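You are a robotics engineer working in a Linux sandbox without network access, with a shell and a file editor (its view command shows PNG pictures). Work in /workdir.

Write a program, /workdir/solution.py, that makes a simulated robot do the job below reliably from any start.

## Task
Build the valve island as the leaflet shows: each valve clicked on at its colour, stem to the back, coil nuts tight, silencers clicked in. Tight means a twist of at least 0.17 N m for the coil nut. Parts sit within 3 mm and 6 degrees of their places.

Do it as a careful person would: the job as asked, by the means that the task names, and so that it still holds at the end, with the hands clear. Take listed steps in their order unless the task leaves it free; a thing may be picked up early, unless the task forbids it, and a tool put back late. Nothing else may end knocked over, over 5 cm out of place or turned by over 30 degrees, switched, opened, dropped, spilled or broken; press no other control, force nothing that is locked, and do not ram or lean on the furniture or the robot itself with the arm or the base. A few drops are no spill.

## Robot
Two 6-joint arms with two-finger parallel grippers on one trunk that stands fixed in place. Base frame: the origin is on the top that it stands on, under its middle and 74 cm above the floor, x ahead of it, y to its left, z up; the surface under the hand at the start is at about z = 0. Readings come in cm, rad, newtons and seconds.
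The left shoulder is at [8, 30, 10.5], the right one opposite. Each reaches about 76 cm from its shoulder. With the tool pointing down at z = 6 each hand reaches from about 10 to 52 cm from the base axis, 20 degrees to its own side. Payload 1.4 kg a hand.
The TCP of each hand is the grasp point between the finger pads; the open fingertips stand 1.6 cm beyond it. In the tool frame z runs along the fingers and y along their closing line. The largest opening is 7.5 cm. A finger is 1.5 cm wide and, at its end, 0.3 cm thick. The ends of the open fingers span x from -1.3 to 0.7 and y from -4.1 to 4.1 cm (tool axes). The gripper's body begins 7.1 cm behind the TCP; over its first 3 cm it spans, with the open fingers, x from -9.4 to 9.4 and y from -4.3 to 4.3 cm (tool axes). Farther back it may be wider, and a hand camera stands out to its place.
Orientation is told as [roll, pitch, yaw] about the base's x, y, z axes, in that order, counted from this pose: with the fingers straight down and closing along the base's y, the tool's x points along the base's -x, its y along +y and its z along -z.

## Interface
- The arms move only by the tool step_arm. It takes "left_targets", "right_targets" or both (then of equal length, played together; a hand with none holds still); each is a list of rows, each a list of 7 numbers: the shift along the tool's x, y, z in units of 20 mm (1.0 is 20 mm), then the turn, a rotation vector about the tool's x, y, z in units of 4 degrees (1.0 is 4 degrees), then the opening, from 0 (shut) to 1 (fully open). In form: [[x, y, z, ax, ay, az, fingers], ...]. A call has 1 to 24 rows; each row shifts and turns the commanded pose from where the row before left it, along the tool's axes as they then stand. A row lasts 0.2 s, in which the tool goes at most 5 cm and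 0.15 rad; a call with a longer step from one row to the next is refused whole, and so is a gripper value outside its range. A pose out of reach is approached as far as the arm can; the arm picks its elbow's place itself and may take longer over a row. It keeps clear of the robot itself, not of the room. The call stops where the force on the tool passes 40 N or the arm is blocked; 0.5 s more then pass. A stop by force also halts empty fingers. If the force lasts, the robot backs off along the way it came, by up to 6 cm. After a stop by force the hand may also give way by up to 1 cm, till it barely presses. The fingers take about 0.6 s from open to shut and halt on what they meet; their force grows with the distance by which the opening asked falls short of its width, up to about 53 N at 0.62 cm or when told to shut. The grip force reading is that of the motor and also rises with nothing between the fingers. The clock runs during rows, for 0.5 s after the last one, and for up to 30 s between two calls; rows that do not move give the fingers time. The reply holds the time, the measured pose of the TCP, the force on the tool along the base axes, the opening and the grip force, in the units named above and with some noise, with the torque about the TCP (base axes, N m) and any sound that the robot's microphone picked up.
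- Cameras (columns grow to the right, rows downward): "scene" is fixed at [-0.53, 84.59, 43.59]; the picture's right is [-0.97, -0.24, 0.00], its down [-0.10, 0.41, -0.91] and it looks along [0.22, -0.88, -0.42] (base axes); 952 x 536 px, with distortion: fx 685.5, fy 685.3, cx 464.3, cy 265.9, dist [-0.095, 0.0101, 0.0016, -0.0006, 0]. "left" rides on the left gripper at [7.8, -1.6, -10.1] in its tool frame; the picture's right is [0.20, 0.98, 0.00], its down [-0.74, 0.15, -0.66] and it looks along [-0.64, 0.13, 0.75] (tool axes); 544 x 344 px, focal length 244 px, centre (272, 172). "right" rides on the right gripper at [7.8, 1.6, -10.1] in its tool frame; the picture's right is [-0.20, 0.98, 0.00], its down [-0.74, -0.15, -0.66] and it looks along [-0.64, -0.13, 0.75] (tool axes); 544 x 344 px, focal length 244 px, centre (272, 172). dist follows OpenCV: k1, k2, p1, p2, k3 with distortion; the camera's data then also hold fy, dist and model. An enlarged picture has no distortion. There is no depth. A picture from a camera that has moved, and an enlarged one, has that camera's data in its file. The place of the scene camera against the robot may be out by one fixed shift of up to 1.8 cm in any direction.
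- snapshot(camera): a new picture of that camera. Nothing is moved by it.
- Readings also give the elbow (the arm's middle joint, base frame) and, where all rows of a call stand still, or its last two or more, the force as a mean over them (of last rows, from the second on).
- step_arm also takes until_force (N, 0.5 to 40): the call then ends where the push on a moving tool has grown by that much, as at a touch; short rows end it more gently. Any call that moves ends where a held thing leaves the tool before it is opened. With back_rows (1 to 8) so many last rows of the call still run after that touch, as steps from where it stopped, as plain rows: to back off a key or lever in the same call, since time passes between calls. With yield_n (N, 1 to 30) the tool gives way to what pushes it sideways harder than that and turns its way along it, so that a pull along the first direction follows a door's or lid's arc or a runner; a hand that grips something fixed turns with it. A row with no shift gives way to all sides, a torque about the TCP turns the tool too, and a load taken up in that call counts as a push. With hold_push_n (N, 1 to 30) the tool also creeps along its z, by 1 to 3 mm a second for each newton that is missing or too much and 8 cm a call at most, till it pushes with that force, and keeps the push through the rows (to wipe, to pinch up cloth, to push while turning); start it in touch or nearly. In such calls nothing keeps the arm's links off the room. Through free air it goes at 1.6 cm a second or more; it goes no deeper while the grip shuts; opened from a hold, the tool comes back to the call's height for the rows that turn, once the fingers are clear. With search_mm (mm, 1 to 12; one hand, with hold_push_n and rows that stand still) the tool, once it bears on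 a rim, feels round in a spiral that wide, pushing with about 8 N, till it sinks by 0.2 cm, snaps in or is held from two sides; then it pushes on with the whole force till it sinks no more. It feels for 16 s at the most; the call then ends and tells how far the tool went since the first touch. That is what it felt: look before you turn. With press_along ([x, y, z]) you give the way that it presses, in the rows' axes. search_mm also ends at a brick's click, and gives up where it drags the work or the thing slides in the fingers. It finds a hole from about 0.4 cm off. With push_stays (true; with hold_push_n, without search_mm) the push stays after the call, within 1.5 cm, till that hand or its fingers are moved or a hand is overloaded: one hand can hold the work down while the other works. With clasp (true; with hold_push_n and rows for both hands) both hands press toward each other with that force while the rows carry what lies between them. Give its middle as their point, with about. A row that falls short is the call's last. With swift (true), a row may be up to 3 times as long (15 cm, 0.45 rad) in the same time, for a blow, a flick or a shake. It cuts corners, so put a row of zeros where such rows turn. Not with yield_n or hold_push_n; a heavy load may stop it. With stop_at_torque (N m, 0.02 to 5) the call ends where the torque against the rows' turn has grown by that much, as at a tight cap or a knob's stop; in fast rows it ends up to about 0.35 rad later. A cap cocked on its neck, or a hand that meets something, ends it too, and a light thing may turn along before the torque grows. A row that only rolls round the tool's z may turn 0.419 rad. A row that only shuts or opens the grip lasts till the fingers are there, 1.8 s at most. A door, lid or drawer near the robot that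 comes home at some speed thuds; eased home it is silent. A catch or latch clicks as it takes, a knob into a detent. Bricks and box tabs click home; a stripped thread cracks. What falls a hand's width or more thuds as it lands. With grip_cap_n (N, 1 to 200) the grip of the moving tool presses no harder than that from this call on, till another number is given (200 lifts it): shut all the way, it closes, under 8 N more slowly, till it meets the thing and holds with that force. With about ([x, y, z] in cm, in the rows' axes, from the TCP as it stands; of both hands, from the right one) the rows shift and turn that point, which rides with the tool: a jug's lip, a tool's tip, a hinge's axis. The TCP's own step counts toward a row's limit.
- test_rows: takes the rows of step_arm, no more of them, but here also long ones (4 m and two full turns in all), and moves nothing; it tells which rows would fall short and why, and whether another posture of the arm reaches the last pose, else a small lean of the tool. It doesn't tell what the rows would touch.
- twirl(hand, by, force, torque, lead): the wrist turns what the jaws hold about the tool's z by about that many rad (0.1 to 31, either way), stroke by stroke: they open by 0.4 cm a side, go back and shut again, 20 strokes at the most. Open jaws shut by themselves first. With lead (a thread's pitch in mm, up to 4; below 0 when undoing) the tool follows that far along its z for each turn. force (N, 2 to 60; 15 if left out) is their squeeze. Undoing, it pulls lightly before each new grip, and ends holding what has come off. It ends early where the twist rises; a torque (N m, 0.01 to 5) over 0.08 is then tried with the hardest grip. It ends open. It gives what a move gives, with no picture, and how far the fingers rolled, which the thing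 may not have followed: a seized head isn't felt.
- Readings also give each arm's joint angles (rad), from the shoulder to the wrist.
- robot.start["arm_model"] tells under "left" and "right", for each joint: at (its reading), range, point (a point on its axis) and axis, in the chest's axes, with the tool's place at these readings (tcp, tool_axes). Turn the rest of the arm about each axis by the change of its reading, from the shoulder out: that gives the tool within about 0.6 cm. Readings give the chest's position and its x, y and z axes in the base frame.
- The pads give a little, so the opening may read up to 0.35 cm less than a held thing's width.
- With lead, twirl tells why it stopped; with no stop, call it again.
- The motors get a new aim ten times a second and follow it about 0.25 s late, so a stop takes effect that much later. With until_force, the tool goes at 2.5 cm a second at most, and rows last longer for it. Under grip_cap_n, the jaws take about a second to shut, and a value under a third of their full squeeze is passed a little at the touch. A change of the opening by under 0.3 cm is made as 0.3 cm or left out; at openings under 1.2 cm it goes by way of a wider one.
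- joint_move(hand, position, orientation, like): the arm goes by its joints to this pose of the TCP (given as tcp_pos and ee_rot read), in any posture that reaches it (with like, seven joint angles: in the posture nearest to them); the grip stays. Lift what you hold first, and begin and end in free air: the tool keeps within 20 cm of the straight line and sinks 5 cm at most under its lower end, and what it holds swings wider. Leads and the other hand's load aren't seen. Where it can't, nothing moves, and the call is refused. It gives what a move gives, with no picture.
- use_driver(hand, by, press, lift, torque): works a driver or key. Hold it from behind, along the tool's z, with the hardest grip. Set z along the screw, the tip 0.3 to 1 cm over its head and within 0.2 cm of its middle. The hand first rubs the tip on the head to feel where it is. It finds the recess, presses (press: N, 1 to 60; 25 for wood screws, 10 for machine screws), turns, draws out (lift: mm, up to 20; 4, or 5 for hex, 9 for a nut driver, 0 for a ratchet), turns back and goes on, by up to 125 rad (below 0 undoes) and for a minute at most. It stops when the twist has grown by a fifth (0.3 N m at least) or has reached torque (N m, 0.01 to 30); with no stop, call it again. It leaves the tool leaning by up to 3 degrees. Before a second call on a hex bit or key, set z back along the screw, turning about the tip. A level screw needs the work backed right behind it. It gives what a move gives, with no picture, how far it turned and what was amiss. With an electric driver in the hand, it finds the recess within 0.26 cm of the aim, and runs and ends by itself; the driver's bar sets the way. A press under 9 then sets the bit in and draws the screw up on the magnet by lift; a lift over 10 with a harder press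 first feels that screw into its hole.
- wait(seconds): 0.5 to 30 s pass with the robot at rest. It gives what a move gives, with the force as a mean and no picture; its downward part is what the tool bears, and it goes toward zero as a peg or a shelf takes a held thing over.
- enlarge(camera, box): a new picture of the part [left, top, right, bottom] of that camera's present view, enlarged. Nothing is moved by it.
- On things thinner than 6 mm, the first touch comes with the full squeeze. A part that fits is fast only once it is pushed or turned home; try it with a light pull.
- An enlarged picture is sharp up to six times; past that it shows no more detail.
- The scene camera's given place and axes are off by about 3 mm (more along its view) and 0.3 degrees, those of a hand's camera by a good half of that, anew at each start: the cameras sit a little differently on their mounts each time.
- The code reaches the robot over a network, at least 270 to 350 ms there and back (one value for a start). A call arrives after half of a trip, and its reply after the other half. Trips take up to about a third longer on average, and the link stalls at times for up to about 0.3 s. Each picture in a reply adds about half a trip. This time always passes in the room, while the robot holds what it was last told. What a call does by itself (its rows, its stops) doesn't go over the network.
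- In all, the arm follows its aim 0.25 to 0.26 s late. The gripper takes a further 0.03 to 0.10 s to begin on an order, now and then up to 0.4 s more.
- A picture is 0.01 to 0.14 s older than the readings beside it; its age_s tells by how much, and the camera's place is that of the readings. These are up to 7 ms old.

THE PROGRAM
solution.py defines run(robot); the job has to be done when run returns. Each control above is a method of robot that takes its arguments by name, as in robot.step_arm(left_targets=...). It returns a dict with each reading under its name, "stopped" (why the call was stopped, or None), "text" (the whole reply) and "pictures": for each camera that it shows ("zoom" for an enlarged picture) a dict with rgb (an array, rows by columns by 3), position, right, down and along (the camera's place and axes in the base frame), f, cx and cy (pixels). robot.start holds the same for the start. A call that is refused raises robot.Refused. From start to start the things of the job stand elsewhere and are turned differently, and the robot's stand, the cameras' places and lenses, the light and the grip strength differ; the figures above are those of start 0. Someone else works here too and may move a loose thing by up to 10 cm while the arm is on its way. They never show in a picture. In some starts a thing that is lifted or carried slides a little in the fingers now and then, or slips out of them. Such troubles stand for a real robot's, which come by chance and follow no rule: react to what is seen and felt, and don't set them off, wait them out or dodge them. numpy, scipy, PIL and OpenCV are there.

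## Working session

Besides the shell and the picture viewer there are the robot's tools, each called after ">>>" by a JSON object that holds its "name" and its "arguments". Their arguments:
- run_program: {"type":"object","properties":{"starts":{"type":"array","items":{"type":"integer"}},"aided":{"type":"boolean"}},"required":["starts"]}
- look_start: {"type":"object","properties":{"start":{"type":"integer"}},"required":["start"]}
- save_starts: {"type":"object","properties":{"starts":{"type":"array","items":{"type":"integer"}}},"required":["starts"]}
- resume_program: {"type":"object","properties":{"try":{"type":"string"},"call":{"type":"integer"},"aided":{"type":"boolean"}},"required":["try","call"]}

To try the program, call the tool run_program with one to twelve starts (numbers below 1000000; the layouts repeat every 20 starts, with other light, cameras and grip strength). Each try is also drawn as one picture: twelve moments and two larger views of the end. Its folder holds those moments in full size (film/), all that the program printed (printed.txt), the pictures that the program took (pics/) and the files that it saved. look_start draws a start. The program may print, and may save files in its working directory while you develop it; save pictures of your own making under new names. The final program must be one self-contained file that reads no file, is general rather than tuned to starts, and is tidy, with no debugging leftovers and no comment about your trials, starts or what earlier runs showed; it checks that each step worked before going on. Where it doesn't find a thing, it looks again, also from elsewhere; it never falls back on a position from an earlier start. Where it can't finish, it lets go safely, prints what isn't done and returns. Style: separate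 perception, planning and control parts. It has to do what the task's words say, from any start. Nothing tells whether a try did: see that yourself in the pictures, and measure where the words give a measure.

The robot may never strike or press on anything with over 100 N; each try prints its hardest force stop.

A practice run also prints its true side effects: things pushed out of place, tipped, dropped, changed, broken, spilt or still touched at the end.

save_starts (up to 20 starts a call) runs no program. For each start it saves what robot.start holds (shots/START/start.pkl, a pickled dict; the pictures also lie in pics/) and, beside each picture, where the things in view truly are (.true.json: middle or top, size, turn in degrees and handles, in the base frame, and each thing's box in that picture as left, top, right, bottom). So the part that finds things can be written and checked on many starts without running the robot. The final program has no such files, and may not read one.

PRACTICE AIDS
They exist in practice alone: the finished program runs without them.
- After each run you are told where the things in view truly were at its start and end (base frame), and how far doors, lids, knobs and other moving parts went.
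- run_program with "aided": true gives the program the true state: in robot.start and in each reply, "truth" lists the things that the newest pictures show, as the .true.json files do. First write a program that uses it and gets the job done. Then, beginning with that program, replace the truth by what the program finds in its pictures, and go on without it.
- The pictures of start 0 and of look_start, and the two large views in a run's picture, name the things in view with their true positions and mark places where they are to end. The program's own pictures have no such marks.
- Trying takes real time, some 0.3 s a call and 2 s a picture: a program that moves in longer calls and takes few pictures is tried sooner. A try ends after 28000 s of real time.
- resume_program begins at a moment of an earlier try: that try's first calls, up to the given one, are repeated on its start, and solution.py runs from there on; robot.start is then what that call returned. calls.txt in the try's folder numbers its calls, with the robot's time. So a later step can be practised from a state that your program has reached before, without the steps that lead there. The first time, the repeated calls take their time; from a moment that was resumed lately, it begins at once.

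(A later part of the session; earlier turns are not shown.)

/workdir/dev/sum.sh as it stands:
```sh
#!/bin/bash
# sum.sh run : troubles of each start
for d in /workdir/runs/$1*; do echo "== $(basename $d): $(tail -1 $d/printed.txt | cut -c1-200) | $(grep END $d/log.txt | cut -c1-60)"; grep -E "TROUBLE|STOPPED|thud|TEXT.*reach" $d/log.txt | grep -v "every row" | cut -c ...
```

>>> {"name": "run_program", "arguments": {"starts": [21,11,1,23,25,5,28,29,30,32,35,36], "aided": true}}

```text
start 21: the program ran to its end; ended at 1987 s after 883 calls; force stops 0; side effects: none; picture: runs/041_start21/film.png
truly, at the start (base frame, cm): black gasket middle [43.3, 28.5, 1.6], turned -88.0 degrees; solenoid coil middle [10.0, 13.9, 1.4], turned -28.0 degrees; black gasket middle [43.2, 22.8, 1.6], turned -90.0 degrees; solenoid coil middle [20.7, 3.6, 1.4], turned -113.0 degrees; black gasket middle [43.2, 16.8, 1.6], turned -90.0 degrees; red valve middle [33.2, 10.2, 3.4], turned -89.0 degrees; coil nut middle [12.7, 37.1, 0.7], turned -101.0 degrees; yellow valve middle [31.0, 34.4, 1.6], turned -100.0 degrees; coil nut middle [19.2, 45.3, 0.7], turned 67.0 degrees; blue valve middle [33.7, 19.5, 1.6], turned 50.0 degrees; coil nut middle [31.8, 42.7, 0.7], turned 66.0 degrees; silencer middle [43.2, 10.8, 2.9], turned -90.0 degrees; silencer middle [39.3, 5.3, 0.9], turned -106.0 degrees; filter bowl middle [20.7, -32.0, 8.2], turned -90.0 degrees; bowl guard middle [20.7, -32.0, 7.7], turned -90.0 degrees; swirl ring middle [20.7, -32.0, 4.8], turned -90.0 degrees
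truly, at the end (base frame, cm): black gasket middle [24.2, 17.8, 2.8], turned -90.0 degrees; solenoid coil middle [25.2, 17.8, 7.4], turned -91.0 degrees; black gasket middle [24.2, 23.6, 2.8], turned -89.0 degrees; solenoid coil middle [25.1, 23.6, 7.4], turned -91.0 degrees; black gasket middle [24.2, 12.0, 2.8], turned -90.0 degrees; solenoid coil middle [25.2, 12.0, 7.4], turned -91.0 degrees; red valve middle [24.2, 23.6, 6.4], turned -91.0 degrees; coil nut middle [25.2, 23.6, 9.5], turned 63.0 degrees; yellow valve middle [24.2, 17.8, 6.4], turned -91.0 degrees; coil nut middle [25.2, 17.8, 9.4], turned -42.0 degrees; blue valve middle [24.2, 12.0, 6.4], turned -91.0 degrees; coil nut middle [25.2, 12.0, 9.5], turned -58.0 degrees; silencer middle [24.2, 7.0, 3.7], turned -121.0 degrees; silencer middle [24.2, 28.6, 3.7], turned 137.0 degrees; filter bowl middle [20.7, -32.0, 8.2], turned -90.0 degrees; bowl guard middle [20.7, -32.0, 7.7], turned -90.0 degrees
The valve island is built.

start 11: the program ran to its end; ended at 2117 s after 927 calls; force stops 0; side effects: none; picture: runs/041_start11/film.png
truly, at the start (base frame, cm): black gasket middle [38.2, 8.8, 1.6], turned -90.0 degrees; solenoid coil middle [5.7, -14.1, 1.4], turned 161.0 degrees; black gasket middle [38.2, 2.8, 1.6], turned -90.0 degrees; solenoid coil middle [36.7, -24.1, 1.4], turned 107.0 degrees; black gasket middle [38.2, -3.2, 1.6], turned -90.0 degrees; red valve middle [30.3, -6.4, 1.6], turned 97.0 degrees; coil nut middle [22.9, 15.1, 0.7], turned 178.0 degrees; yellow valve middle [29.7, 10.4, 1.6], turned 100.0 degrees; coil nut middle [12.2, 9.9, 0.7], turned 90.0 degrees; blue valve middle [28.9, 1.6, 3.4], turned -73.0 degrees; coil nut middle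 [27.4, 22.1, 0.7], turned 48.0 degrees; silencer middle [41.8, -8.0, 0.9], turned -79.0 degrees; silencer middle [33.0, -18.7, 0.9], turned 6.0 degrees; valve ball middle [33.7, 36.0, 2.1], turned -90.0 degrees; valve ball middle [33.7, 40.4, 2.1], turned -90.0 degrees; red gasket middle [33.7, 45.4, 1.6], turned -90.0 degrees
truly, at the end (base frame, cm): black gasket middle [19.2, 3.6, 2.8], turned -90.0 degrees; solenoid coil middle [20.3, 3.6, 7.4], turned -90.0 degrees; black gasket middle [19.2, -2.2, 2.8], turned -91.0 degrees; solenoid coil middle [20.2, -2.2, 7.4], turned -91.0 degrees; black gasket middle [19.2, -8.0, 2.8], turned -90.0 degrees; solenoid coil middle [20.2, -8.0, 7.4], turned -91.0 degrees; red valve middle [19.2, 3.6, 6.4], turned -90.0 degrees; coil nut middle [20.2, 3.6, 9.5], turned 139.0 degrees; yellow valve middle [19.2, -2.2, 6.4], turned -91.0 degrees; coil nut middle [20.2, -8.0, 9.4], turned -54.0 degrees; blue valve middle [19.2, -8.0, 6.4], turned -90.0 degrees; coil nut middle [20.2, -2.2, 9.4], turned 44.0 degrees; silencer middle [19.2, -13.0, 3.7], turned -76.0 degrees; silencer middle [19.2, 8.6, 3.7], turned 27.0 degrees; filter bowl middle [15.7, -52.0, 8.2], turned -90.0 degrees; bowl guard middle [15.7, -52.0, 7.7], turned -90.0 degrees
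The valve island is built.

start 1: the program ran to its end; ended at 2020 s after 884 calls; force stops 0; side effects: none; picture: runs/041_start1/film.png
truly, at the start (base frame, cm): black gasket middle [43.3, 28.5, 1.6], turned -88.0 degrees; black gasket middle [43.2, 22.8, 1.6], turned -90.0 degrees; solenoid coil middle [20.7, 3.6, 1.4], turned -113.0 degrees; black gasket middle [43.2, 16.8, 1.6], turned -90.0 degrees; solenoid coil middle [23.4, -1.2, 1.4], turned -88.0 degrees; red valve middle [33.2, 10.2, 3.4], turned -89.0 degrees; coil nut middle [12.7, 37.1, 0.7], turned -101.0 degrees; yellow valve middle [31.0, 34.4, 1.6], turned -100.0 degrees; coil nut middle [19.2, 45.3, 0.7], turned 67.0 degrees; blue valve middle [33.7, 19.5, 1.6], turned 50.0 degrees; coil nut middle [31.8, 42.7, 0.7], turned 66.0 degrees; silencer middle [43.2, 10.8, 2.9], turned -90.0 degrees; silencer middle [39.3, 5.3, 0.9], turned -106.0 degrees; filter bowl middle [20.7, -32.0, 8.2], turned -90.0 degrees; bowl guard middle [20.7, -32.0, 7.7], turned -90.0 degrees; air filter leaflet middle [47.6, -34.0, 13.3], turned -90.0 degrees
truly, at the end (base frame, cm): black gasket middle [24.3, 17.8, 2.8], turned -90.0 degrees; solenoid coil middle [25.2, 17.8, 7.4], turned -90.0 degrees; black gasket middle [24.2, 23.6, 2.8], turned -90.0 degrees; solenoid coil middle [25.2, 23.5, 7.4], turned -91.0 degrees; black gasket middle [24.2, 12.0, 2.8], turned -91.0 degrees; solenoid coil middle [25.2, 12.0, 7.4], turned -91.0 degrees; red valve middle [24.2, 23.6, 6.4], turned -91.0 degrees; coil nut middle [25.2, 23.6, 9.4], turned 1.0 degrees; yellow valve middle [24.2, 17.8, 6.4], turned -91.0 degrees; coil nut middle [25.2, 12.0, 9.4], turned -43.0 degrees; blue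 valve middle [24.2, 12.0, 6.4], turned -91.0 degrees; coil nut middle [25.2, 17.8, 9.4], turned -43.0 degrees; silencer middle [24.2, 7.0, 3.7], turned -119.0 degrees; silencer middle [24.2, 28.6, 3.7], turned 115.0 degrees; baffle nut middle [20.7, -32.0, 9.4], turned -90.0 degrees; filter bowl middle [20.7, -32.0, 8.2], turned -90.0 degrees
The valve island is built.

start 23: the program ran to its end; ended at 1992 s after 878 calls; force stops 0; side effects: none; picture: runs/041_start23/film.png
truly, at the start (base frame, cm): black gasket middle [43.2, 13.8, 1.6], turned -90.0 degrees; solenoid coil middle [10.4, -14.3, 1.4], turned -166.0 degrees; black gasket middle [43.2, 7.8, 1.6], turned -90.0 degrees; solenoid coil middle [40.0, -21.1, 1.4], turned 147.0 degrees; solenoid coil middle [35.5, -11.8, 1.4], turned 154.0 degrees; red valve middle [33.2, 0.8, 1.6], turned -166.0 degrees; coil nut middle [17.8, 24.1, 0.7], turned -58.0 degrees; yellow valve middle [33.7, 16.6, 1.6], turned -175.0 degrees; coil nut middle [23.8, 23.6, 0.7], turned 18.0 degrees; blue valve middle [31.8, 9.1, 3.4], turned -91.0 degrees; coil nut middle [37.9, 24.1, 0.7], turned -161.0 degrees; silencer middle [43.2, -4.2, 2.9], turned -90.0 degrees; silencer middle [44.2, -15.5, 0.9], turned -2.0 degrees; valve ball middle [38.7, 41.0, 2.1], turned -90.0 degrees; new element middle [20.7, -34.0, 1.7], turned -90.0 degrees; valve ball middle [38.7, 45.4, 2.1], turned -90.0 degrees
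truly, at the end (base frame, cm): black gasket middle [24.2, 8.6, 2.8], turned -90.0 degrees; solenoid coil middle [25.2, 8.5, 7.4], turned -90.0 degrees; black gasket middle [24.2, 2.8, 2.8], turned -90.0 degrees; solenoid coil middle [25.2, 2.8, 7.4], turned -91.0 degrees; black gasket middle [24.2, -3.0, 2.8], turned -91.0 degrees; solenoid coil middle [25.2, -3.0, 7.4], turned -91.0 degrees; red valve middle [24.2, 8.6, 6.4], turned -91.0 degrees; coil nut middle [25.1, -3.0, 9.5], turned -87.0 degrees; yellow valve middle [24.2, 2.8, 6.4], turned -91.0 degrees; coil nut middle [25.2, 2.8, 9.5], turned 51.0 degrees; blue valve middle [24.2, -3.0, 6.4], turned -91.0 degrees; coil nut middle [25.2, 8.6, 9.5], turned -165.0 degrees; silencer middle [24.2, -8.0, 3.7], turned 101.0 degrees; silencer middle [24.2, 13.6, 3.7], turned 50.0 degrees; baffle nut middle [20.7, -47.0, 9.4], turned -90.0 degrees; filter bowl middle [20.7, -47.0, 8.2], turned -90.0 degrees
The valve island is built.

start 25: the program ran to its end; ended at 2097 s after 926 calls; force stops 0; side effects: none; picture: runs/041_start25/film.png
truly, at the start (base frame, cm): black gasket middle [43.2, 3.8, 1.6], turned -90.0 degrees; solenoid coil middle [11.1, -9.7, 1.4], turned -176.0 degrees; black gasket middle [43.2, -2.2, 1.6], turned -90.0 degrees; solenoid coil middle [31.7, -27.1, 1.4], turned 38.0 degrees; black gasket middle [43.2, -8.2, 1.6], turned -90.0 degrees; solenoid coil middle [32.7, -5.0, 1.4], turned -157.0 degrees; red valve middle [35.9, -10.7, 3.4], turned -89.0 degrees; coil nut middle [2.9, 16.5, 0.7], turned -3.0 degrees; yellow valve middle [23.9, 14.5, 1.6], turned -2.0 degrees; coil nut middle [37.6, 24.3, 0.7], turned -37.0 degrees; blue valve middle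 [33.4, 3.1, 1.6], turned -151.0 degrees; coil nut middle [43.0, 13.0, 0.7], turned 48.0 degrees; silencer middle [43.2, -14.2, 2.9], turned -90.0 degrees; silencer middle [46.9, -17.7, 0.9], turned 81.0 degrees; valve ball middle [38.7, 31.0, 2.1], turned -90.0 degrees; valve ball middle [38.7, 35.4, 2.1], turned -90.0 degrees
truly, at the end (base frame, cm): solenoid coil middle [25.2, -7.3, 7.4], turned -92.0 degrees; black gasket middle [24.2, -1.4, 2.8], turned -90.0 degrees; solenoid coil middle [25.2, -3.8, 7.5], turned -90.0 degrees; black gasket middle [24.2, -7.2, 2.8], turned -91.0 degrees; solenoid coil middle [25.2, -13.0, 7.4], turned -92.0 degrees; red valve middle [24.2, -3.2, 6.6], turned -90.0 degrees; coil nut middle [25.2, -13.0, 9.5], turned 150.0 degrees; yellow valve middle [24.2, -7.2, 6.4], turned -91.0 degrees; coil nut middle [25.2, -4.8, 9.3], turned 5.0 degrees; blue valve middle [24.2, -13.0, 6.4], turned -91.0 degrees; coil nut middle [25.2, -7.3, 9.5], turned 121.0 degrees; silencer middle [24.2, -18.0, 3.7], turned -119.0 degrees; silencer middle [24.2, 3.6, 3.7], turned 26.0 degrees; filter bowl middle [20.7, -57.0, 8.2], turned -90.0 degrees; bowl guard middle [20.7, -57.0, 7.7], turned -90.0 degrees; clogged element middle [20.7, -57.0, 6.9], turned -90.0 degrees
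Not done: a coil does not seem to be in its place; a red valve does not seem to be in its place; a coil nut does not seem to be in its place

start 5: the program ran to its end; ended at 1997 s after 860 calls; force stops 0; side effects: none; picture: runs/041_start5/film.png
truly, at the start (base frame, cm): black gasket middle [43.2, 3.8, 1.6], turned -90.0 degrees; solenoid coil middle [11.1, -9.7, 1.4], turned -176.0 degrees; black gasket middle [43.2, -2.2, 1.6], turned -90.0 degrees; solenoid coil middle [31.7, -27.1, 1.4], turned 38.0 degrees; black gasket middle [43.2, -8.2, 1.6], turned -90.0 degrees; solenoid coil middle [32.7, -5.0, 1.4], turned -157.0 degrees; red valve middle [35.9, -10.7, 3.4], turned -89.0 degrees; coil nut middle [2.9, 16.5, 0.7], turned -3.0 degrees; yellow valve middle [23.9, 14.5, 1.6], turned -2.0 degrees; coil nut middle [37.6, 24.3, 0.7], turned -37.0 degrees; blue valve middle [33.4, 3.1, 1.6], turned -151.0 degrees; coil nut middle [43.0, 13.0, 0.7], turned 48.0 degrees; silencer middle [43.2, -14.2, 2.9], turned -90.0 degrees; silencer middle [46.9, -17.7, 0.9], turned 81.0 degrees; valve ball middle [38.7, 31.0, 2.1], turned -90.0 degrees; valve ball middle [38.7, 35.4, 2.1], turned -90.0 degrees
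truly, at the end (base frame, cm): black gasket middle [24.2, -7.2, 2.8], turned -90.0 degrees; solenoid coil middle [25.2, -7.2, 7.4], turned -91.0 degrees; black gasket middle [24.2, -1.4, 2.8], turned -91.0 degrees; solenoid coil middle [25.2, -1.5, 7.4], turned -91.0 degrees; black gasket middle [24.2, -13.0, 2.8], turned -90.0 degrees; solenoid coil middle [25.1, -13.0, 7.4], turned -92.0 degrees; red valve middle [24.2, -1.4, 6.4], turned -91.0 degrees; coil nut middle [25.2, -13.0, 9.5], turned 154.0 degrees; yellow valve middle [24.2, -7.2, 6.4], turned -91.0 degrees; coil nut middle [25.2, -1.4, 9.4], turned 58.0 degrees; blue valve middle [24.2, -13.0, 6.4], turned -90.0 degrees; coil nut middle [25.2, -7.2, 9.5], turned -13.0 degrees; silencer middle [24.2, -18.0, 3.7], turned -127.0 degrees; silencer middle [24.2, 3.6, 3.7], turned 55.0 degrees; filter bowl middle [20.7, -57.0, 8.2], turned -90.0 degrees; bowl guard middle [20.7, -57.0, 7.7], turned -90.0 degrees
The valve island is built.

start 28: the program ran to its end; ended at 2065 s after 893 calls; force stops 0; side effects: none; picture: runs/041_start28/film.png
truly, at the start (base frame, cm): black gasket middle [48.2, 18.8, 1.6], turned -90.0 degrees; solenoid coil middle [11.5, -7.1, 1.4], turned -133.0 degrees; black gasket middle [48.2, 12.8, 1.6], turned -90.0 degrees; solenoid coil middle [32.4, -15.2, 1.4], turned -72.0 degrees; black gasket middle [48.2, 6.8, 1.6], turned -90.0 degrees; solenoid coil middle [36.1, -7.3, 1.4], turned -72.0 degrees; red valve middle [38.9, 7.3, 3.4], turned -117.0 degrees; coil nut middle [22.0, 26.0, 0.7], turned -169.0 degrees; yellow valve middle [38.1, 18.9, 1.6], turned -178.0 degrees; coil nut middle [32.4, 28.7, 0.7], turned 59.0 degrees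; blue valve middle [39.2, 13.3, 3.4], turned -90.0 degrees; coil nut middle [41.4, 31.2, 0.7], turned 124.0 degrees; silencer middle [43.9, -0.1, 0.9], turned 70.0 degrees; silencer middle [42.9, -11.7, 0.9], turned 179.0 degrees; baffle nut middle [25.7, -42.0, 9.4], turned -90.0 degrees; air filter leaflet middle [52.6, -44.0, 13.3], turned -90.0 degrees
truly, at the end (base frame, cm): black gasket middle [29.2, 2.0, 2.8], turned -90.0 degrees; solenoid coil middle [30.2, 13.6, 7.4], turned -93.0 degrees; black gasket middle [29.2, 7.8, 2.8], turned -90.0 degrees; solenoid coil middle [30.2, 7.8, 7.4], turned -91.0 degrees; black gasket middle [29.2, 13.6, 2.8], turned -90.0 degrees; solenoid coil middle [30.2, 1.9, 7.4], turned -91.0 degrees; red valve middle [29.2, 13.6, 6.4], turned -91.0 degrees; coil nut middle [30.2, 7.8, 9.4], turned -115.0 degrees; yellow valve middle [29.2, 7.8, 6.4], turned -90.0 degrees; coil nut middle [30.2, 2.0, 9.4], turned -26.0 degrees; blue valve middle [29.2, 2.0, 6.4], turned -91.0 degrees; coil nut middle [30.2, 13.6, 9.4], turned 93.0 degrees; silencer middle [29.2, 18.6, 3.7], turned 88.0 degrees; silencer middle [29.2, -3.0, 3.7], turned -45.0 degrees; baffle nut middle [25.7, -42.0, 9.4], turned -90.0 degrees; filter bowl middle [25.7, -42.0, 8.2], turned -90.0 degrees
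The valve island is built.

start 29: the program ran to its end; ended at 2546 s after 1151 calls; force stops 1, the hardest at 40 N; side effects: none; picture: runs/041_start29/film.png
truly, at the start (base frame, cm): black gasket middle [48.2, 8.8, 1.6], turned -90.0 degrees; black gasket middle [48.2, 2.8, 1.6], turned -90.0 degrees; solenoid coil middle [23.2, -22.2, 1.4], turned -114.0 degrees; black gasket middle [48.2, -3.2, 1.6], turned -90.0 degrees; solenoid coil middle [28.8, -21.6, 1.4], turned -100.0 degrees; red valve middle [40.6, -5.2, 1.6], turned 167.0 degrees; coil nut middle [15.4, 16.1, 0.7], turned -77.0 degrees; yellow valve middle [38.4, 13.8, 1.6], turned 97.0 degrees; coil nut middle [24.3, 23.6, 0.7], turned -73.0 degrees; blue valve middle [41.5, 3.9, 1.6], turned -55.0 degrees; coil nut middle [40.1, 27.5, 0.7], turned -48.0 degrees; silencer middle [48.2, -9.2, 2.9], turned -90.0 degrees; silencer middle [43.5, -14.8, 0.9], turned -130.0 degrees; valve ball middle [43.7, 36.0, 2.1], turned -90.0 degrees; valve ball middle [43.7, 40.4, 2.1], turned -90.0 degrees; red gasket middle [43.7, 45.4, 1.6], turned -90.0 degrees
truly, at the end (base frame, cm): black gasket middle [29.2, 3.6, 2.8], turned -90.0 degrees; solenoid coil middle [30.2, 3.6, 7.4], turned -91.0 degrees; black gasket middle [29.2, -2.2, 2.8], turned -91.0 degrees; solenoid coil middle [30.0, -7.5, 7.7], turned -65.0 degrees; black gasket middle [29.2, -8.0, 2.8], turned -90.0 degrees; solenoid coil middle [30.2, -2.2, 7.4], turned -91.0 degrees; red valve middle [29.2, 3.6, 6.4], turned -91.0 degrees; coil nut middle [30.0, -7.2, 9.7], turned -96.0 degrees; yellow valve middle [29.2, -2.2, 6.4], turned -91.0 degrees; coil nut middle [30.2, 3.6, 9.5], turned -130.0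 degrees; blue valve middle [29.1, -7.6, 6.6], turned -90.0 degrees; coil nut middle [30.2, -2.2, 9.4], turned -40.0 degrees; silencer middle [48.2, -9.2, 2.9], turned -90.0 degrees; silencer middle [43.5, -14.8, 0.9], turned -130.0 degrees; baffle nut middle [25.7, -52.0, 9.4], turned -90.0 degrees; filter bowl middle [25.7, -52.0, 8.2], turned -90.0 degrees
Not done: a coil nut was not found; not mounted: 1 x coil nut; not mounted: 2 x silencer

start 30: the program ran to its end; ended at 2005 s after 841 calls; force stops 0; side effects: none; picture: runs/041_start30/film.png
truly, at the start (base frame, cm): black gasket middle [43.2, 18.8, 1.6], turned -90.0 degrees; solenoid coil middle [11.4, -9.3, 1.4], turned -30.0 degrees; black gasket middle [43.2, 12.8, 1.6], turned -90.0 degrees; solenoid coil middle [30.1, -11.6, 1.4], turned 71.0 degrees; black gasket middle [43.2, 6.8, 1.6], turned -90.0 degrees; solenoid coil middle [36.2, -5.1, 1.4], turned 145.0 degrees; red valve middle [33.1, 7.1, 1.6], turned 32.0 degrees; coil nut middle [17.2, 10.6, 0.7], turned 7.0 degrees; yellow valve middle [26.0, 27.3, 3.4], turned -64.0 degrees; coil nut middle [36.5, 22.5, 0.7], turned -172.0 degrees; blue valve middle [34.2, 15.8, 3.4], turned -81.0 degrees; coil nut middle [34.6, 29.4, 0.7], turned 117.0 degrees; silencer middle [43.2, 0.8, 2.9], turned -90.0 degrees; silencer middle [37.6, -14.6, 0.9], turned -110.0 degrees; new element middle [20.7, -29.0, 1.7], turned -90.0 degrees; filter bowl middle [20.7, -42.0, 8.2], turned -90.0 degrees
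truly, at the end (base frame, cm): black gasket middle [24.2, 13.6, 2.8], turned -91.0 degrees; solenoid coil middle [25.2, 2.0, 7.4], turned -92.0 degrees; black gasket middle [24.2, 7.8, 2.8], turned -91.0 degrees; solenoid coil middle [25.2, 7.8, 7.4], turned -91.0 degrees; black gasket middle [24.2, 2.0, 2.8], turned -90.0 degrees; solenoid coil middle [25.2, 13.5, 7.4], turned -92.0 degrees; red valve middle [24.2, 13.6, 6.4], turned -91.0 degrees; coil nut middle [25.2, 2.0, 9.5], turned 93.0 degrees; yellow valve middle [24.2, 7.8, 6.4], turned -91.0 degrees; coil nut middle [25.2, 13.6, 9.5], turned 105.0 degrees; blue valve middle [24.2, 2.0, 6.4], turned -91.0 degrees; coil nut middle [25.2, 7.8, 9.4], turned -8.0 degrees; silencer middle [24.2, -3.0, 3.7], turned -46.0 degrees; baffle nut middle [20.7, -42.0, 9.4], turned -90.0 degrees; filter bowl middle [20.7, -42.0, 8.2], turned -90.0 degrees; bowl guard middle [20.7, -42.0, 7.7], turned -90.0 degrees
The valve island is built.

start 32: the program ran to its end; ended at 2238 s after 955 calls; force stops 0; side effects: none; picture: runs/041_start32/film.png
truly, at the start (base frame, cm): black gasket middle [48.2, 8.8, 1.6], turned -90.0 degrees; solenoid coil middle [13.7, -13.8, 1.4], turned 102.0 degrees; black gasket middle [48.2, 2.8, 1.6], turned -90.0 degrees; solenoid coil middle [38.4, -16.2, 1.4], turned -39.0 degrees; black gasket middle [48.3, -3.1, 1.6], turned -92.0 degrees; red valve middle [37.2, -7.8, 1.6], turned -144.0 degrees; coil nut middle [13.4, 23.1, 0.7], turned -106.0 degrees; yellow valve middle [34.5, 13.2, 3.4], turned -71.0 degrees; coil nut middle [35.7, 21.0, 0.7], turned -80.0 degrees; blue valve middle [38.3, 2.3, 1.6], turned 50.0 degrees; coil nut middle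 [45.3, 18.5, 0.7], turned -14.0 degrees; silencer middle [48.2, -9.2, 2.9], turned -90.0 degrees; silencer middle [48.2, -14.2, 2.9], turned -90.0 degrees; valve ball middle [43.7, 36.0, 2.1], turned -90.0 degrees; valve ball middle [43.7, 40.4, 2.1], turned -90.0 degrees; red gasket middle [43.7, 45.4, 1.6], turned -90.0 degrees
truly, at the end (base frame, cm): black gasket middle [29.2, -2.2, 2.8], turned 90.0 degrees; solenoid coil middle [30.2, 3.6, 7.4], turned -92.0 degrees; black gasket middle [29.2, 3.6, 2.8], turned -91.0 degrees; solenoid coil middle [30.2, -2.2, 7.4], turned -92.0 degrees; black gasket middle [29.2, -8.0, 2.8], turned 90.0 degrees; solenoid coil middle [30.1, -8.1, 7.4], turned -91.0 degrees; red valve middle [29.2, 3.6, 6.4], turned -91.0 degrees; coil nut middle [30.2, -8.1, 9.5], turned -90.0 degrees; yellow valve middle [29.2, -2.2, 6.4], turned -91.0 degrees; coil nut middle [30.2, 3.6, 9.4], turned 178.0 degrees; blue valve middle [29.2, -8.0, 6.4], turned -91.0 degrees; coil nut middle [30.2, -2.2, 9.4], turned -89.0 degrees; silencer middle [29.2, -13.0, 3.7], turned 109.0 degrees; silencer middle [29.2, 8.6, 3.7], turned -62.0 degrees; filter bowl middle [25.7, -52.0, 8.2], turned -90.0 degrees; bowl guard middle [25.7, -52.0, 7.7], turned -90.0 degrees
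The valve island is built.

start 35: the program ran to its end; ended at 1969 s after 832 calls; force stops 0; side effects: none; picture: runs/041_start35/film.png
truly, at the start (base frame, cm): black gasket middle [48.2, 18.8, 1.6], turned -90.0 degrees; solenoid coil middle [37.1, -0.4, 1.4], turned 12.0 degrees; black gasket middle [48.2, 12.8, 1.6], turned -90.0 degrees; solenoid coil middle [22.9, -7.1, 1.4], turned 79.0 degrees; black gasket middle [48.2, 6.8, 1.6], turned -90.0 degrees; solenoid coil middle [42.6, -4.2, 1.4], turned 165.0 degrees; red valve middle [37.8, 4.7, 3.4], turned -89.0 degrees; coil nut middle [25.6, 36.6, 0.7], turned 89.0 degrees; yellow valve middle [40.8, 25.9, 3.4], turned -103.0 degrees; coil nut middle [30.9, 31.2, 0.7], turned 59.0 degrees; blue valve middle [37.4, 15.9, 1.6], turned -85.0 degrees; coil nut middle [51.8, 36.3, 0.7], turned -156.0 degrees; silencer middle [48.2, 0.8, 2.9], turned -90.0 degrees; silencer middle [48.2, -4.2, 2.9], turned -90.0 degrees; new element middle [25.7, -29.0, 1.7], turned -90.0 degrees; baffle nut middle [25.7, -42.0, 9.4], turned -90.0 degrees
truly, at the end (base frame, cm): black gasket middle [29.2, 13.6, 2.8], turned -90.0 degrees; solenoid coil middle [30.2, 2.0, 7.4], turned -91.0 degrees; black gasket middle [29.2, 2.0, 2.8], turned -91.0 degrees; solenoid coil middle [30.2, 7.8, 7.4], turned -91.0 degrees; black gasket middle [29.2, 7.8, 2.8], turned -90.0 degrees; solenoid coil middle [30.2, 13.6, 7.4], turned -91.0 degrees; red valve middle [29.2, 13.6, 6.4], turned -90.0 degrees; coil nut middle [30.2, 7.8, 9.5], turned -18.0 degrees; yellow valve middle [29.2, 7.8, 6.4], turned -91.0 degrees; coil nut middle [30.2, 13.6, 9.5], turned -62.0 degrees; blue valve middle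 [29.2, 2.0, 6.4], turned -90.0 degrees; coil nut middle [30.2, 2.0, 9.4], turned -86.0 degrees; silencer middle [29.2, 18.6, 3.7], turned -53.0 degrees; silencer middle [29.2, -3.0, 3.7], turned -141.0 degrees; baffle nut middle [25.7, -42.0, 9.4], turned -90.0 degrees; filter bowl middle [25.7, -42.0, 8.2], turned -90.0 degrees
The valve island is built.

start 36: the program ran to its end; ended at 1920 s after 825 calls; force stops 0; side effects: none; picture: runs/041_start36/film.png
truly, at the start (base frame, cm): black gasket middle [48.2, 18.8, 1.6], turned -90.0 degrees; black gasket middle [48.2, 12.8, 1.6], turned -90.0 degrees; solenoid coil middle [31.2, -10.6, 1.4], turned 11.0 degrees; black gasket middle [48.2, 6.8, 1.6], turned -90.0 degrees; solenoid coil middle [40.3, -1.2, 1.4], turned -23.0 degrees; red valve middle [37.4, 7.0, 1.6], turned 33.0 degrees; coil nut middle [27.4, 27.4, 0.7], turned 75.0 degrees; yellow valve middle [37.5, 20.4, 3.4], turned -84.0 degrees; coil nut middle [22.2, 19.2, 0.7], turned -92.0 degrees; blue valve middle [39.8, 13.5, 3.4], turned -89.0 degrees; coil nut middle [39.4, 25.2, 0.7], turned 80.0 degrees; silencer middle [54.0, 2.8, 0.9], turned 4.0 degrees; silencer middle [50.2, -11.4, 0.9], turned 47.0 degrees; baffle nut middle [25.7, -42.0, 9.4], turned -90.0 degrees; air filter leaflet middle [52.6, -44.0, 13.3], turned -90.0 degrees; filter bowl middle [25.7, -42.0, 8.2], turned -90.0 degrees
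truly, at the end (base frame, cm): black gasket middle [29.2, 2.0, 2.8], turned -91.0 degrees; solenoid coil middle [30.2, 7.8, 7.4], turned -91.0 degrees; black gasket middle [29.2, 7.8, 2.8], turned -90.0 degrees; solenoid coil middle [30.2, 2.0, 7.4], turned -91.0 degrees; black gasket middle [29.2, 13.6, 2.8], turned -90.0 degrees; solenoid coil middle [30.2, 13.6, 7.4], turned -91.0 degrees; red valve middle [29.2, 13.6, 6.4], turned -91.0 degrees; coil nut middle [30.2, 13.6, 9.5], turned 91.0 degrees; yellow valve middle [29.2, 7.8, 6.4], turned -91.0 degrees; coil nut middle [30.2, 2.0, 9.4], turned 46.0 degrees; blue valve middle [29.2, 2.0, 6.4], turned -91.0 degrees; coil nut middle [30.2, 7.8, 9.5], turned -19.0 degrees; silencer middle [29.2, 18.6, 3.7], turned -173.0 degrees; silencer middle [29.2, -3.0, 3.7], turned -27.0 degrees; baffle nut middle [25.7, -42.0, 9.4], turned -90.0 degrees; filter bowl middle [25.7, -42.0, 8.2], turned -90.0 degrees
The valve island is built.
```

```bash
cd /workdir; dev/sum.sh 041 8; grep -n "pop" runs/041*/log.txt
```

```text
== 041_start1: The valve island is built. | [2019 c884 p126] END real 1115 s cpu 90
[1463 c647 p99] TROUBLE the coil nut is not where it was
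[1875 c811 p117] TROUBLE the silencer was not gripped well
== 041_start11: The valve island is built. | [2116 c927 p136] END real 1109 s cpu 92
[503 c244 p48] TROUBLE the yellow valve has moved
== 041_start21: The valve island is built. | [1987 c883 p126] END real 1054 s cpu 95
[1428 c642 p97]    STOPPED step_arm stopped in row 20 (left hand): the arm was blocked (arm near the robot's body); the commanded pose is now the measured one
[1428 c642 p97] TROUBLE the left arm was stopped: stopped in row 20 (left hand): the arm was blocked (arm near the robot's body); the commanded pose is now the measured o
[1432 c646 p97]    TEXT left hand would fall short: row 3, 4, 5 (row 3: the arm would meet the robot's body; short by 0.3 cm and 0.0 rad; no clear posture reaches the las
[1432 c646 p97] TROUBLE the left arm would meet the robot
== 041_start23: The valve island is built. | [1992 c878 p127] END real 1046 s cpu 80
[353 c172 p38] TROUBLE the red valve has moved
[490 c250 p50] TROUBLE the yellow valve has moved
[1943 c854 p123]    TEXT left hand would fall short: row 9 (row 9: joint 4 at its end (1 is at the shoulder); short by 0.7 cm and 0.052 rad; another posture of the arm re
== 041_start25: Not done: a coil does not seem to be in its place; a red valve does not seem to be in its place; a coil nut does not seem to be in its place | [2097 c926 p156] END real 1119 s cpu 101
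[1984 c840 p118] TROUBLE the manifold was not seen
[1996 c851 p122] TROUBLE the manifold was not seen
[2008 c862 p126] TROUBLE the manifold was not seen
== 041_start28: The valve island is built. | [2065 c893 p131] END real 1073 s cpu 79
== 041_start29: Not done: a coil nut was not found; not mounted: 1 x coil nut; not mounted: 2 x silencer | [2545 c1151 p191] END real 1276 s cpu 123
[428 c204 p43]    STOPPED step_arm stopped in row 5 (left hand): the force on the tool passed its limit at 40 N (the readings are from after the stop); the commanded pose
[428 c204 p43] TROUBLE the left arm was stopped: stopped in row 5 (left hand): the force on the tool passed its limit at 40 N (the readings are from after the stop); the 
[673 c337 p62]    STOPPED step_arm stopped in row 7 (right hand): the held thing left the tool; the commanded pose is now the measured one
[673 c337 p62] TROUBLE the right arm was stopped: stopped in row 7 (right hand): the held thing left the tool; the commanded pose is now the measured one
[1983 c857 p117]    STOPPED step_arm stopped in row 19 (right hand): the held thing left the tool; the commanded pose is now the measured one
[1983 c857 p117] TROUBLE the right arm was stopped: stopped in row 19 (right hand): the held thing left the tool; the commanded pose is now the measured one
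[2042 c890 p124]    STOPPED step_arm stopped in row 8 (right hand): the held thing left the tool; the commanded pose is now the measured one
[2042 c890 p124] TROUBLE the right arm was stopped: stopped in row 8 (right hand): the held thing left the tool; the commanded pose is now the measured one
== 041_start30: The valve island is built. | [2004 c841 p117] END real 1069 s cpu 77
[712 c354 p69]    STOPPED step_arm stopped in row 9 (right hand): the held thing left the tool; the commanded pose is now the measured one
[712 c354 p69] TROUBLE the right arm was stopped: stopped in row 9 (right hand): the held thing left the tool; the commanded pose is now the measured one
== 041_start32: The valve island is built. | [2238 c955 p139] END real 1168 s cpu 106
[184 c63 p19] TROUBLE the gasket was not gripped well
[192 c69 p20] TROUBLE the gasket is not where it was
[280 c111 p29] TROUBLE the gasket cannot be mounted from its grip
[351 c149 p36] TROUBLE the gasket is not where it was
[412 c177 p43] TROUBLE the gasket is not where it was
[428 c184 p45] TROUBLE the gasket has moved
[1392 c631 p107] TROUBLE the coil nut is not where it was
== 041_start35: The valve island is built. | [1969 c832 p121] END real 1048 s cpu 82
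== 041_start36: The valve island is built. | [1920 c825 p118] END real 1011 s cpu 82
== 041_start5: The valve island is built. | [1997 c860 p126] END real 1054 s cpu 96
[624 c310 p63] TROUBLE the coil is not where it was
runs/041_start25/log.txt:203:[1561 c670 p99]    TEXT heard: pop
runs/041_start29/log.txt:53:[436 c211 p45]    TEXT heard: pop
```

```bash
cd /workdir; sed -n 165,225p runs/041_start25/log.txt | cut -c1-180; echo; sed -n 36,75p runs/041_start29/log.txt | cut -c1-220
```

```text
[1240 c564 p93]    twist 0.07 False 1.15 lead 0.016 2.17 [0.02 0.01 0.72]
[1266 c572 p93]    twist 0.08 False 1.52 lead 0.019 2.17 [0.38 0.11 0.81]
[1270 c573 p93]    twist 0.03 False 1.81 lead 0.009 2.17 [ 0.13 -0.29  0.71]
[1296 c581 p93]    twist 0.08 False 2.17 lead 0.020 2.24 [0.36 0.05 0.81]
[1301 c582 p93]    twist 0.10 False 2.46 lead 0.014 2.24 [ 0.14 -0.25  0.76]
[1325 c589 p93]    twist 0.04 False 2.83 lead 0.017 2.32 [0.33 0.05 0.88]
[1329 c590 p93]    twist 0.04 False 3.11 lead 0.018 2.32 [ 0.13 -0.21  0.83]
[1353 c597 p93]    twist 0.05 False 3.48 lead 0.017 2.28 [0.33 0.06 0.72]
[1358 c598 p93]    twist 0.04 False 3.76 lead 0.012 2.28 [ 0.14 -0.23  0.62]
[1381 c604 p93]    twist 0.06 False 4.13 lead 0.017 2.17 [ 0.32 -0.05  0.76]
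[1386 c605 p93]    twist 0.07 False 4.42 lead 0.014 2.17 [ 0.12 -0.21  0.7 ]
[1408 c611 p93]    twist 0.08 False 4.78 lead 0.019 2.17 [ 0.3  -0.05  0.58]
[1413 c612 p93]    twist 0.04 False 5.07 lead 0.015 2.17 [ 0.11 -0.17  0.52]
[1437 c619 p93]    twist 0.05 False 5.44 lead 0.019 2.17 [ 0.28 -0.03  0.58]
[1440 c620 p93]    twist 0.07 False 5.53 lead 0.014 2.17 [ 0.31 -0.06  0.58]
[1442 c621 p93]    twist 0.09 False 5.63 lead 0.016 2.17 [ 0.3  -0.21  0.52]
[1445 c622 p93]    twist 0.07 False 5.72 lead 0.015 2.17 [ 0.12 -0.15  0.56]
[1467 c630 p93]    twist 0.07 False 5.82 lead 0.016 2.24 [ 0.1  -0.02  0.46]
[1470 c631 p93]    twist 0.05 False 5.91 lead 0.017 2.24 [ 0.15 -0.01  0.43]
[1472 c632 p93]    twist 0.06 False 6.01 lead 0.014 2.17 [ 0.22 -0.11  0.39]
[1475 c633 p93]    twist 0.20 True 6.10 lead 0.026 2.17 [ 0.33 -0.04  0.42]
[1477 c635 p93]    twist 0.16 True 6.11 lead 0.026 2.13 [ 0.28 -0.06  0.38]
[1479 c636 p93]    twist 0.21 True 6.12 lead 0.024 2.13 [ 0.26 -0.1   0.41]
[1480 c637 p93]    twist 0.26 True 6.13 lead 0.030 2.13 [ 0.27 -0.13  0.4 ]
[1481 c638 p93]    twist 0.24 True 6.14 lead 0.030 2.13 [ 0.29 -0.14  0.43]
[1482 c639 p93]    twist 0.24 True 6.14 lead 0.036 2.13 [ 0.19 -0.04  0.41]
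[1484 c640 p93]    twist 0.32 True 6.15 lead 0.038 2.13 [ 0.29 -0.12  0.41]
[1485 c641 p93]    twist 0.35 True 6.16 lead 0.042 2.13 [ 0.28 -0.14  0.42]
[1486 c642 p93]    twist 0.37 True 6.17 lead 0.049 2.13 [ 0.3  -0.18  0.42]
[1488 c643 p93]    twist 0.44 True 6.18 lead 0.054 2.13 [ 0.3  -0.19  0.41]
[1493 c646 p93] tighten right 83 True [0.   0.   0.1  0.14 0.2  0.17 0.17 0.26 0.28 0.3  0.38] 6.1752117919655385
[1493 c647 p94]   off seat coil nut q 0.83 0.83 share 1.00 [-0.03 -0.06  0.08  0.44 -0.51 -0.03] TRUTH [25.2, -7.2, 9.5] yaw 121.0 tilt 0 err [ 0.01 -0.27  0.03]
[1493 c648 p95]   off seat coil q 0.43 0.43 share 0.46 [ 0.   -0.08 -0.01  0.74  0.5  -1.57] TRUTH [25.2, -7.3, 7.4] yaw -92.0 tilt 0 err [ 0.06 -0.2  -0.01]
[1499 c652 p97]   off seat coil q 0.80 0.81 share 0.51 [-0.01 -0.11 -0.02  0.53  0.11 -1.84] TRUTH [25.2, -7.3, 7.4] yaw -92.0 tilt 0 err [ 0.02 -0.25 -0.02]
[1499 c652 p97] STATE p11
[1529 c657 p98] take coil nut right shift [-0.46 -0.15  0.02] tilt 7 open 4.4 q 0.72 TRUTH [2.9, 16.5, 0.7] yaw -3.0 tilt 0 err [-0.66 -0.05 -0.03] -> -5.8
[1540 c665 p98]   at grasp [ 0.26 -0.18  0.55] width 2.13 2.4 55.4
[1543 c667 p99]   grip q 0.86 share 0.97 [ 0.44 -0.03 -0.14  0.06 -0.49  0.  ]
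[1561 c670 p99]    TEXT heard: pop
[1561 c671 p100]   grip q 0.87 share 0.97 [ 0.07  0.02 -0.12 -0.1  -0.78 -0.  ]
[1567 c675 p101]   grip q 0.85 share 0.97 [ 0.02  0.   -0.07  0.08 -0.07  0.01]
[1567 c675 p101]   over [ 0.06  0.14  1.11  0.34 -0.08 -0.  ] TRUTH [25.3, -12.9, 10.4] yaw 170.0 tilt 0 err [ 0.02 -0.22  0.16]
[1574 c678 p101]   entered [ 0.1   0.16  0.65  0.19 -0.38 -0.  ] [1.5, 1.6, 9.7]
[1581 c682 p102]   grip q 0.68 share 0.97 [-0.04 -0.    0.05 -0.12  0.9  -0.02]
[1581 c682 p102]   started 35 [ 0.06 -0.1   0.64] TRUTH [25.2, -13.2, 10.0] yaw 73.0 tilt 2 err [ 0.07 -0.15  0.09]
[1587 c686 p103]   off seat coil nut q 0.81 0.82 share 1.00 [ 0.03 -0.03  0.52  0.02  0.1  -0.01] TRUTH [25.2, -13.0, 10.0] yaw 73.0 tilt 1 err [ 0.05 -0.26 -0.03]
[1619 c697 p104]    twist 0.09 False 0.64 lead 0.024 2.32 [ 0.2  -0.03  0.8 ]
[1623 c698 p104]    twist 0.04 False 0.94 lead 0.030 2.32 [ 0.04 -0.22  0.71]
[1647 c705 p104]    twist 0.09 False 1.31 lead 0.020 2.28 [ 0.22 -0.01  0.88]
[1652 c706 p104]    twist 0.03 False 1.60 lead 0.022 2.28 [ 0.06 -0.25  0.8 ]
[1676 c713 p104]    twist 0.07 False 1.97 lead 0.024 2.17 [ 0.14 -0.09  0.75]
[1680 c714 p104]    twist 0.07 False 2.26 lead 0.016 2.17 [-0.01 -0.16  0.67]
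[1705 c721 p104]    twist 0.09 False 2.63 lead 0.023 2.24 [ 0.18 -0.07  0.7 ]
[1710 c722 p104]    twist 0.06 False 2.92 lead 0.018 2.24 [ 0.02 -0.19  0.6 ]
[1734 c729 p104]    twist 0.08 False 3.29 lead 0.024 2.32 [0.23 0.01 0.62]
[1738 c730 p104]    twist 0.08 False 3.58 lead 0.026 2.32 [ 0.04 -0.24  0.55]
[1762 c737 p104]    twist 0.08 False 3.95 lead 0.026 2.24 [ 0.19 -0.06  0.57]
[1767 c738 p104]    twist 0.07 False 4.24 lead 0.024 2.2 [ 0.05 -0.21  0.5 ]
[1791 c745 p104]    twist 0.09 False 4.61 lead 0.026 2.17 [ 0.11 -0.04  0.45]
[1795 c746 p104]    twist 0.05 False 4.90 lead 0.024 2.17 [-0.01 -0.17  0.39]
[1819 c753 p104]    twist 0.09 False 5.27 lead 0.022 2.24 [ 0.17 -0.02  0.53]

[351 c165 p38]   grip q 0.84 share 1.00 [ 0.   -0.01 -0.13  0.17 -0.36 -0.16]
[362 c169 p39]   grip q 0.86 share 1.00 [ 0.01 -0.   -0.03  0.03  0.34  0.13]
[390 c181 p40] take red valve left shift [0.15 0.34 0.03] tilt 0 open 5.2 q 0.80 TRUTH [21.6, 14.5, 3.4] yaw -129.0 tilt 0 err [ 0.05  0.09 -0.02] -> 5.8
[397 c186 p40]   at grasp [-0.11  0.08 -0.03] width 3.15 3.2 57.9
[401 c188 p41]   grip q 0.85 share 0.99 [-0.22  0.11 -0.   -0.09 -0.21 -0.28]
[405 c191 p42]   grip q 0.86 share 0.98 [-0.02  0.01 -0.   -0.13  0.7  -0.1 ]
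[413 c196 p43]   grip q 0.87 share 0.98 [ 0.01 -0.01 -0.03  0.16  0.1   0.06]
[413 c196 p43]   over [-0.   -0.07  0.88 -0.06  0.01 -0.01] TRUTH [29.2, 3.6, 7.2] yaw -90.0 tilt 0 err [-0.03 -0.1   0.03]
[421 c200 p43]   entered [ 0.11  0.08  0.49  0.08 -0.32  0.  ] [1.4, -0.9, 7.6]
[423 c201 p43]    push 10 [0.12 0.03 0.25] [1.3, -0.7, 13.7] False
[425 c202 p43]    push 13 [0.15 0.07 0.19] [2.0, -1.1, 15.2] False
[427 c203 p43]    push 16 [0.15 0.08 0.1 ] [-0.2, -0.8, 17.8] False
[428 c204 p43]    STOPPED step_arm stopped in row 5 (left hand): the force on the tool passed its limit at 40 N (the readings are from after the stop); the commanded pose is now the measured one
[428 c204 p43]    TEXT heard: snap
[428 c204 p43] TROUBLE the left arm was stopped: stopped in row 5 (left hand): the force on the tool passed its limit at 40 N (the readings are from after the stop); the commanded pose is now the measured one
[431 c207 p44]   grip q 0.87 share 0.98 [ 0.01 -0.   -0.01 -0.08 -0.68  0.11]
[433 c210 p45]   grip q 0.86 share 0.98 [-0.02 -0.01 -0.02  0.07  0.36 -0.06]
[436 c211 p45]    TEXT heard: pop
[443 c216 p46]   grip q 0.85 share 0.99 [ 0.   -0.01  0.01  0.09  0.29 -0.04]
[443 c216 p46]   over [ 0.47 -0.48  2.27 -1.19 -0.86  0.15] TRUTH [29.5, 3.2, 8.6] yaw -90.0 tilt 2 err [ 0.1  -0.03  0.02]
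[455 c222 p46]   entered [ 0.09 -0.04  0.48 -0.09 -0.16  0.14] [0.6, -0.5, 6.8]
[457 c223 p46]    push 10 [ 0.1  -0.03  0.22] [0.2, -0.4, 14.6] False
[459 c224 p46]    push 13 [ 0.14 -0.01  0.18] [0.3, -0.9, 15.9] False
[460 c225 p46]    push 16 [ 0.11 -0.01  0.1 ] [-2.2, 2.0, 18.5] False
[462 c226 p46]    TEXT heard: snap
[462 c226 p46]    push 19 [ 0.12 -0.03 -0.22] [0.1, 0.3, 21.1] True
[470 c230 p47]   off seat red valve q 0.88 0.87 share 0.95 [ 0.   -0.01  0.01 -0.48  0.11 -0.14] TRUTH [29.2, 3.6, 6.4] yaw -90.0 tilt 0 err [-0.01  0.01 -0.04]
[470 c230 p47] STATE p4
[476 c233 p48] take yellow valve left shift [ 0.36 -0.04 -0.03] tilt 37 open 7.5 q 0.82 TRUTH [38.4, 13.8, 1.6] yaw 97.0 tilt 90 err [ 0.1  -0.05 -0.05] -> None
[488 c241 p48]   at grasp [-0.2  -0.01 -0.04] width 5.56 5.6 58.1
[491 c243 p49]   grip q 0.82 share 0.99 [-0.03  0.09  0.07 -0.19 -0.99  0.48]
[501 c247 p50]   grip q 0.85 share 0.99 [-0.01 -0.01 -0.   -0.06  0.72 -0.25]
[520 c255 p51] take yellow valve left shift [0.35 0.2  0.04] tilt 0 open 5.2 q 0.83 TRUTH [17.1, 9.7, 3.4] yaw 170.0 tilt 0 err [ 0.26  0.29 -0.01] -> 0.0
[530 c261 p51]   at grasp [ 0.08 -0.09  0.05] width 3.15 3.2 58.0
[534 c263 p52]   grip q 0.86 share 0.98 [-0.2   0.11  0.03  0.78  0.28 -0.11]
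[540 c266 p53]   grip q 0.82 share 0.99 [ 0.02 -0.03 -0.04  0.47  0.38  0.13]
[547 c271 p54]   grip q 0.84 share 0.99 [-0.02 -0.01 -0.01  0.08  0.05  0.11]
[547 c271 p54]   over [ 0.1   0.15  1.    0.26  0.12 -0.07] TRUTH [29.3, -2.0, 7.3] yaw -90.0 tilt 1 err [ 0.03 -0.07  0.05]
[559 c277 p54]   entered [ 0.13  0.05  0.57 -0.1  -0.37 -0.23] [2.3, -1.8, 7.3]
[561 c278 p54]    push 10 [ 0.12 -0.03  0.26] [1.6, -0.8, 13.7] False
```

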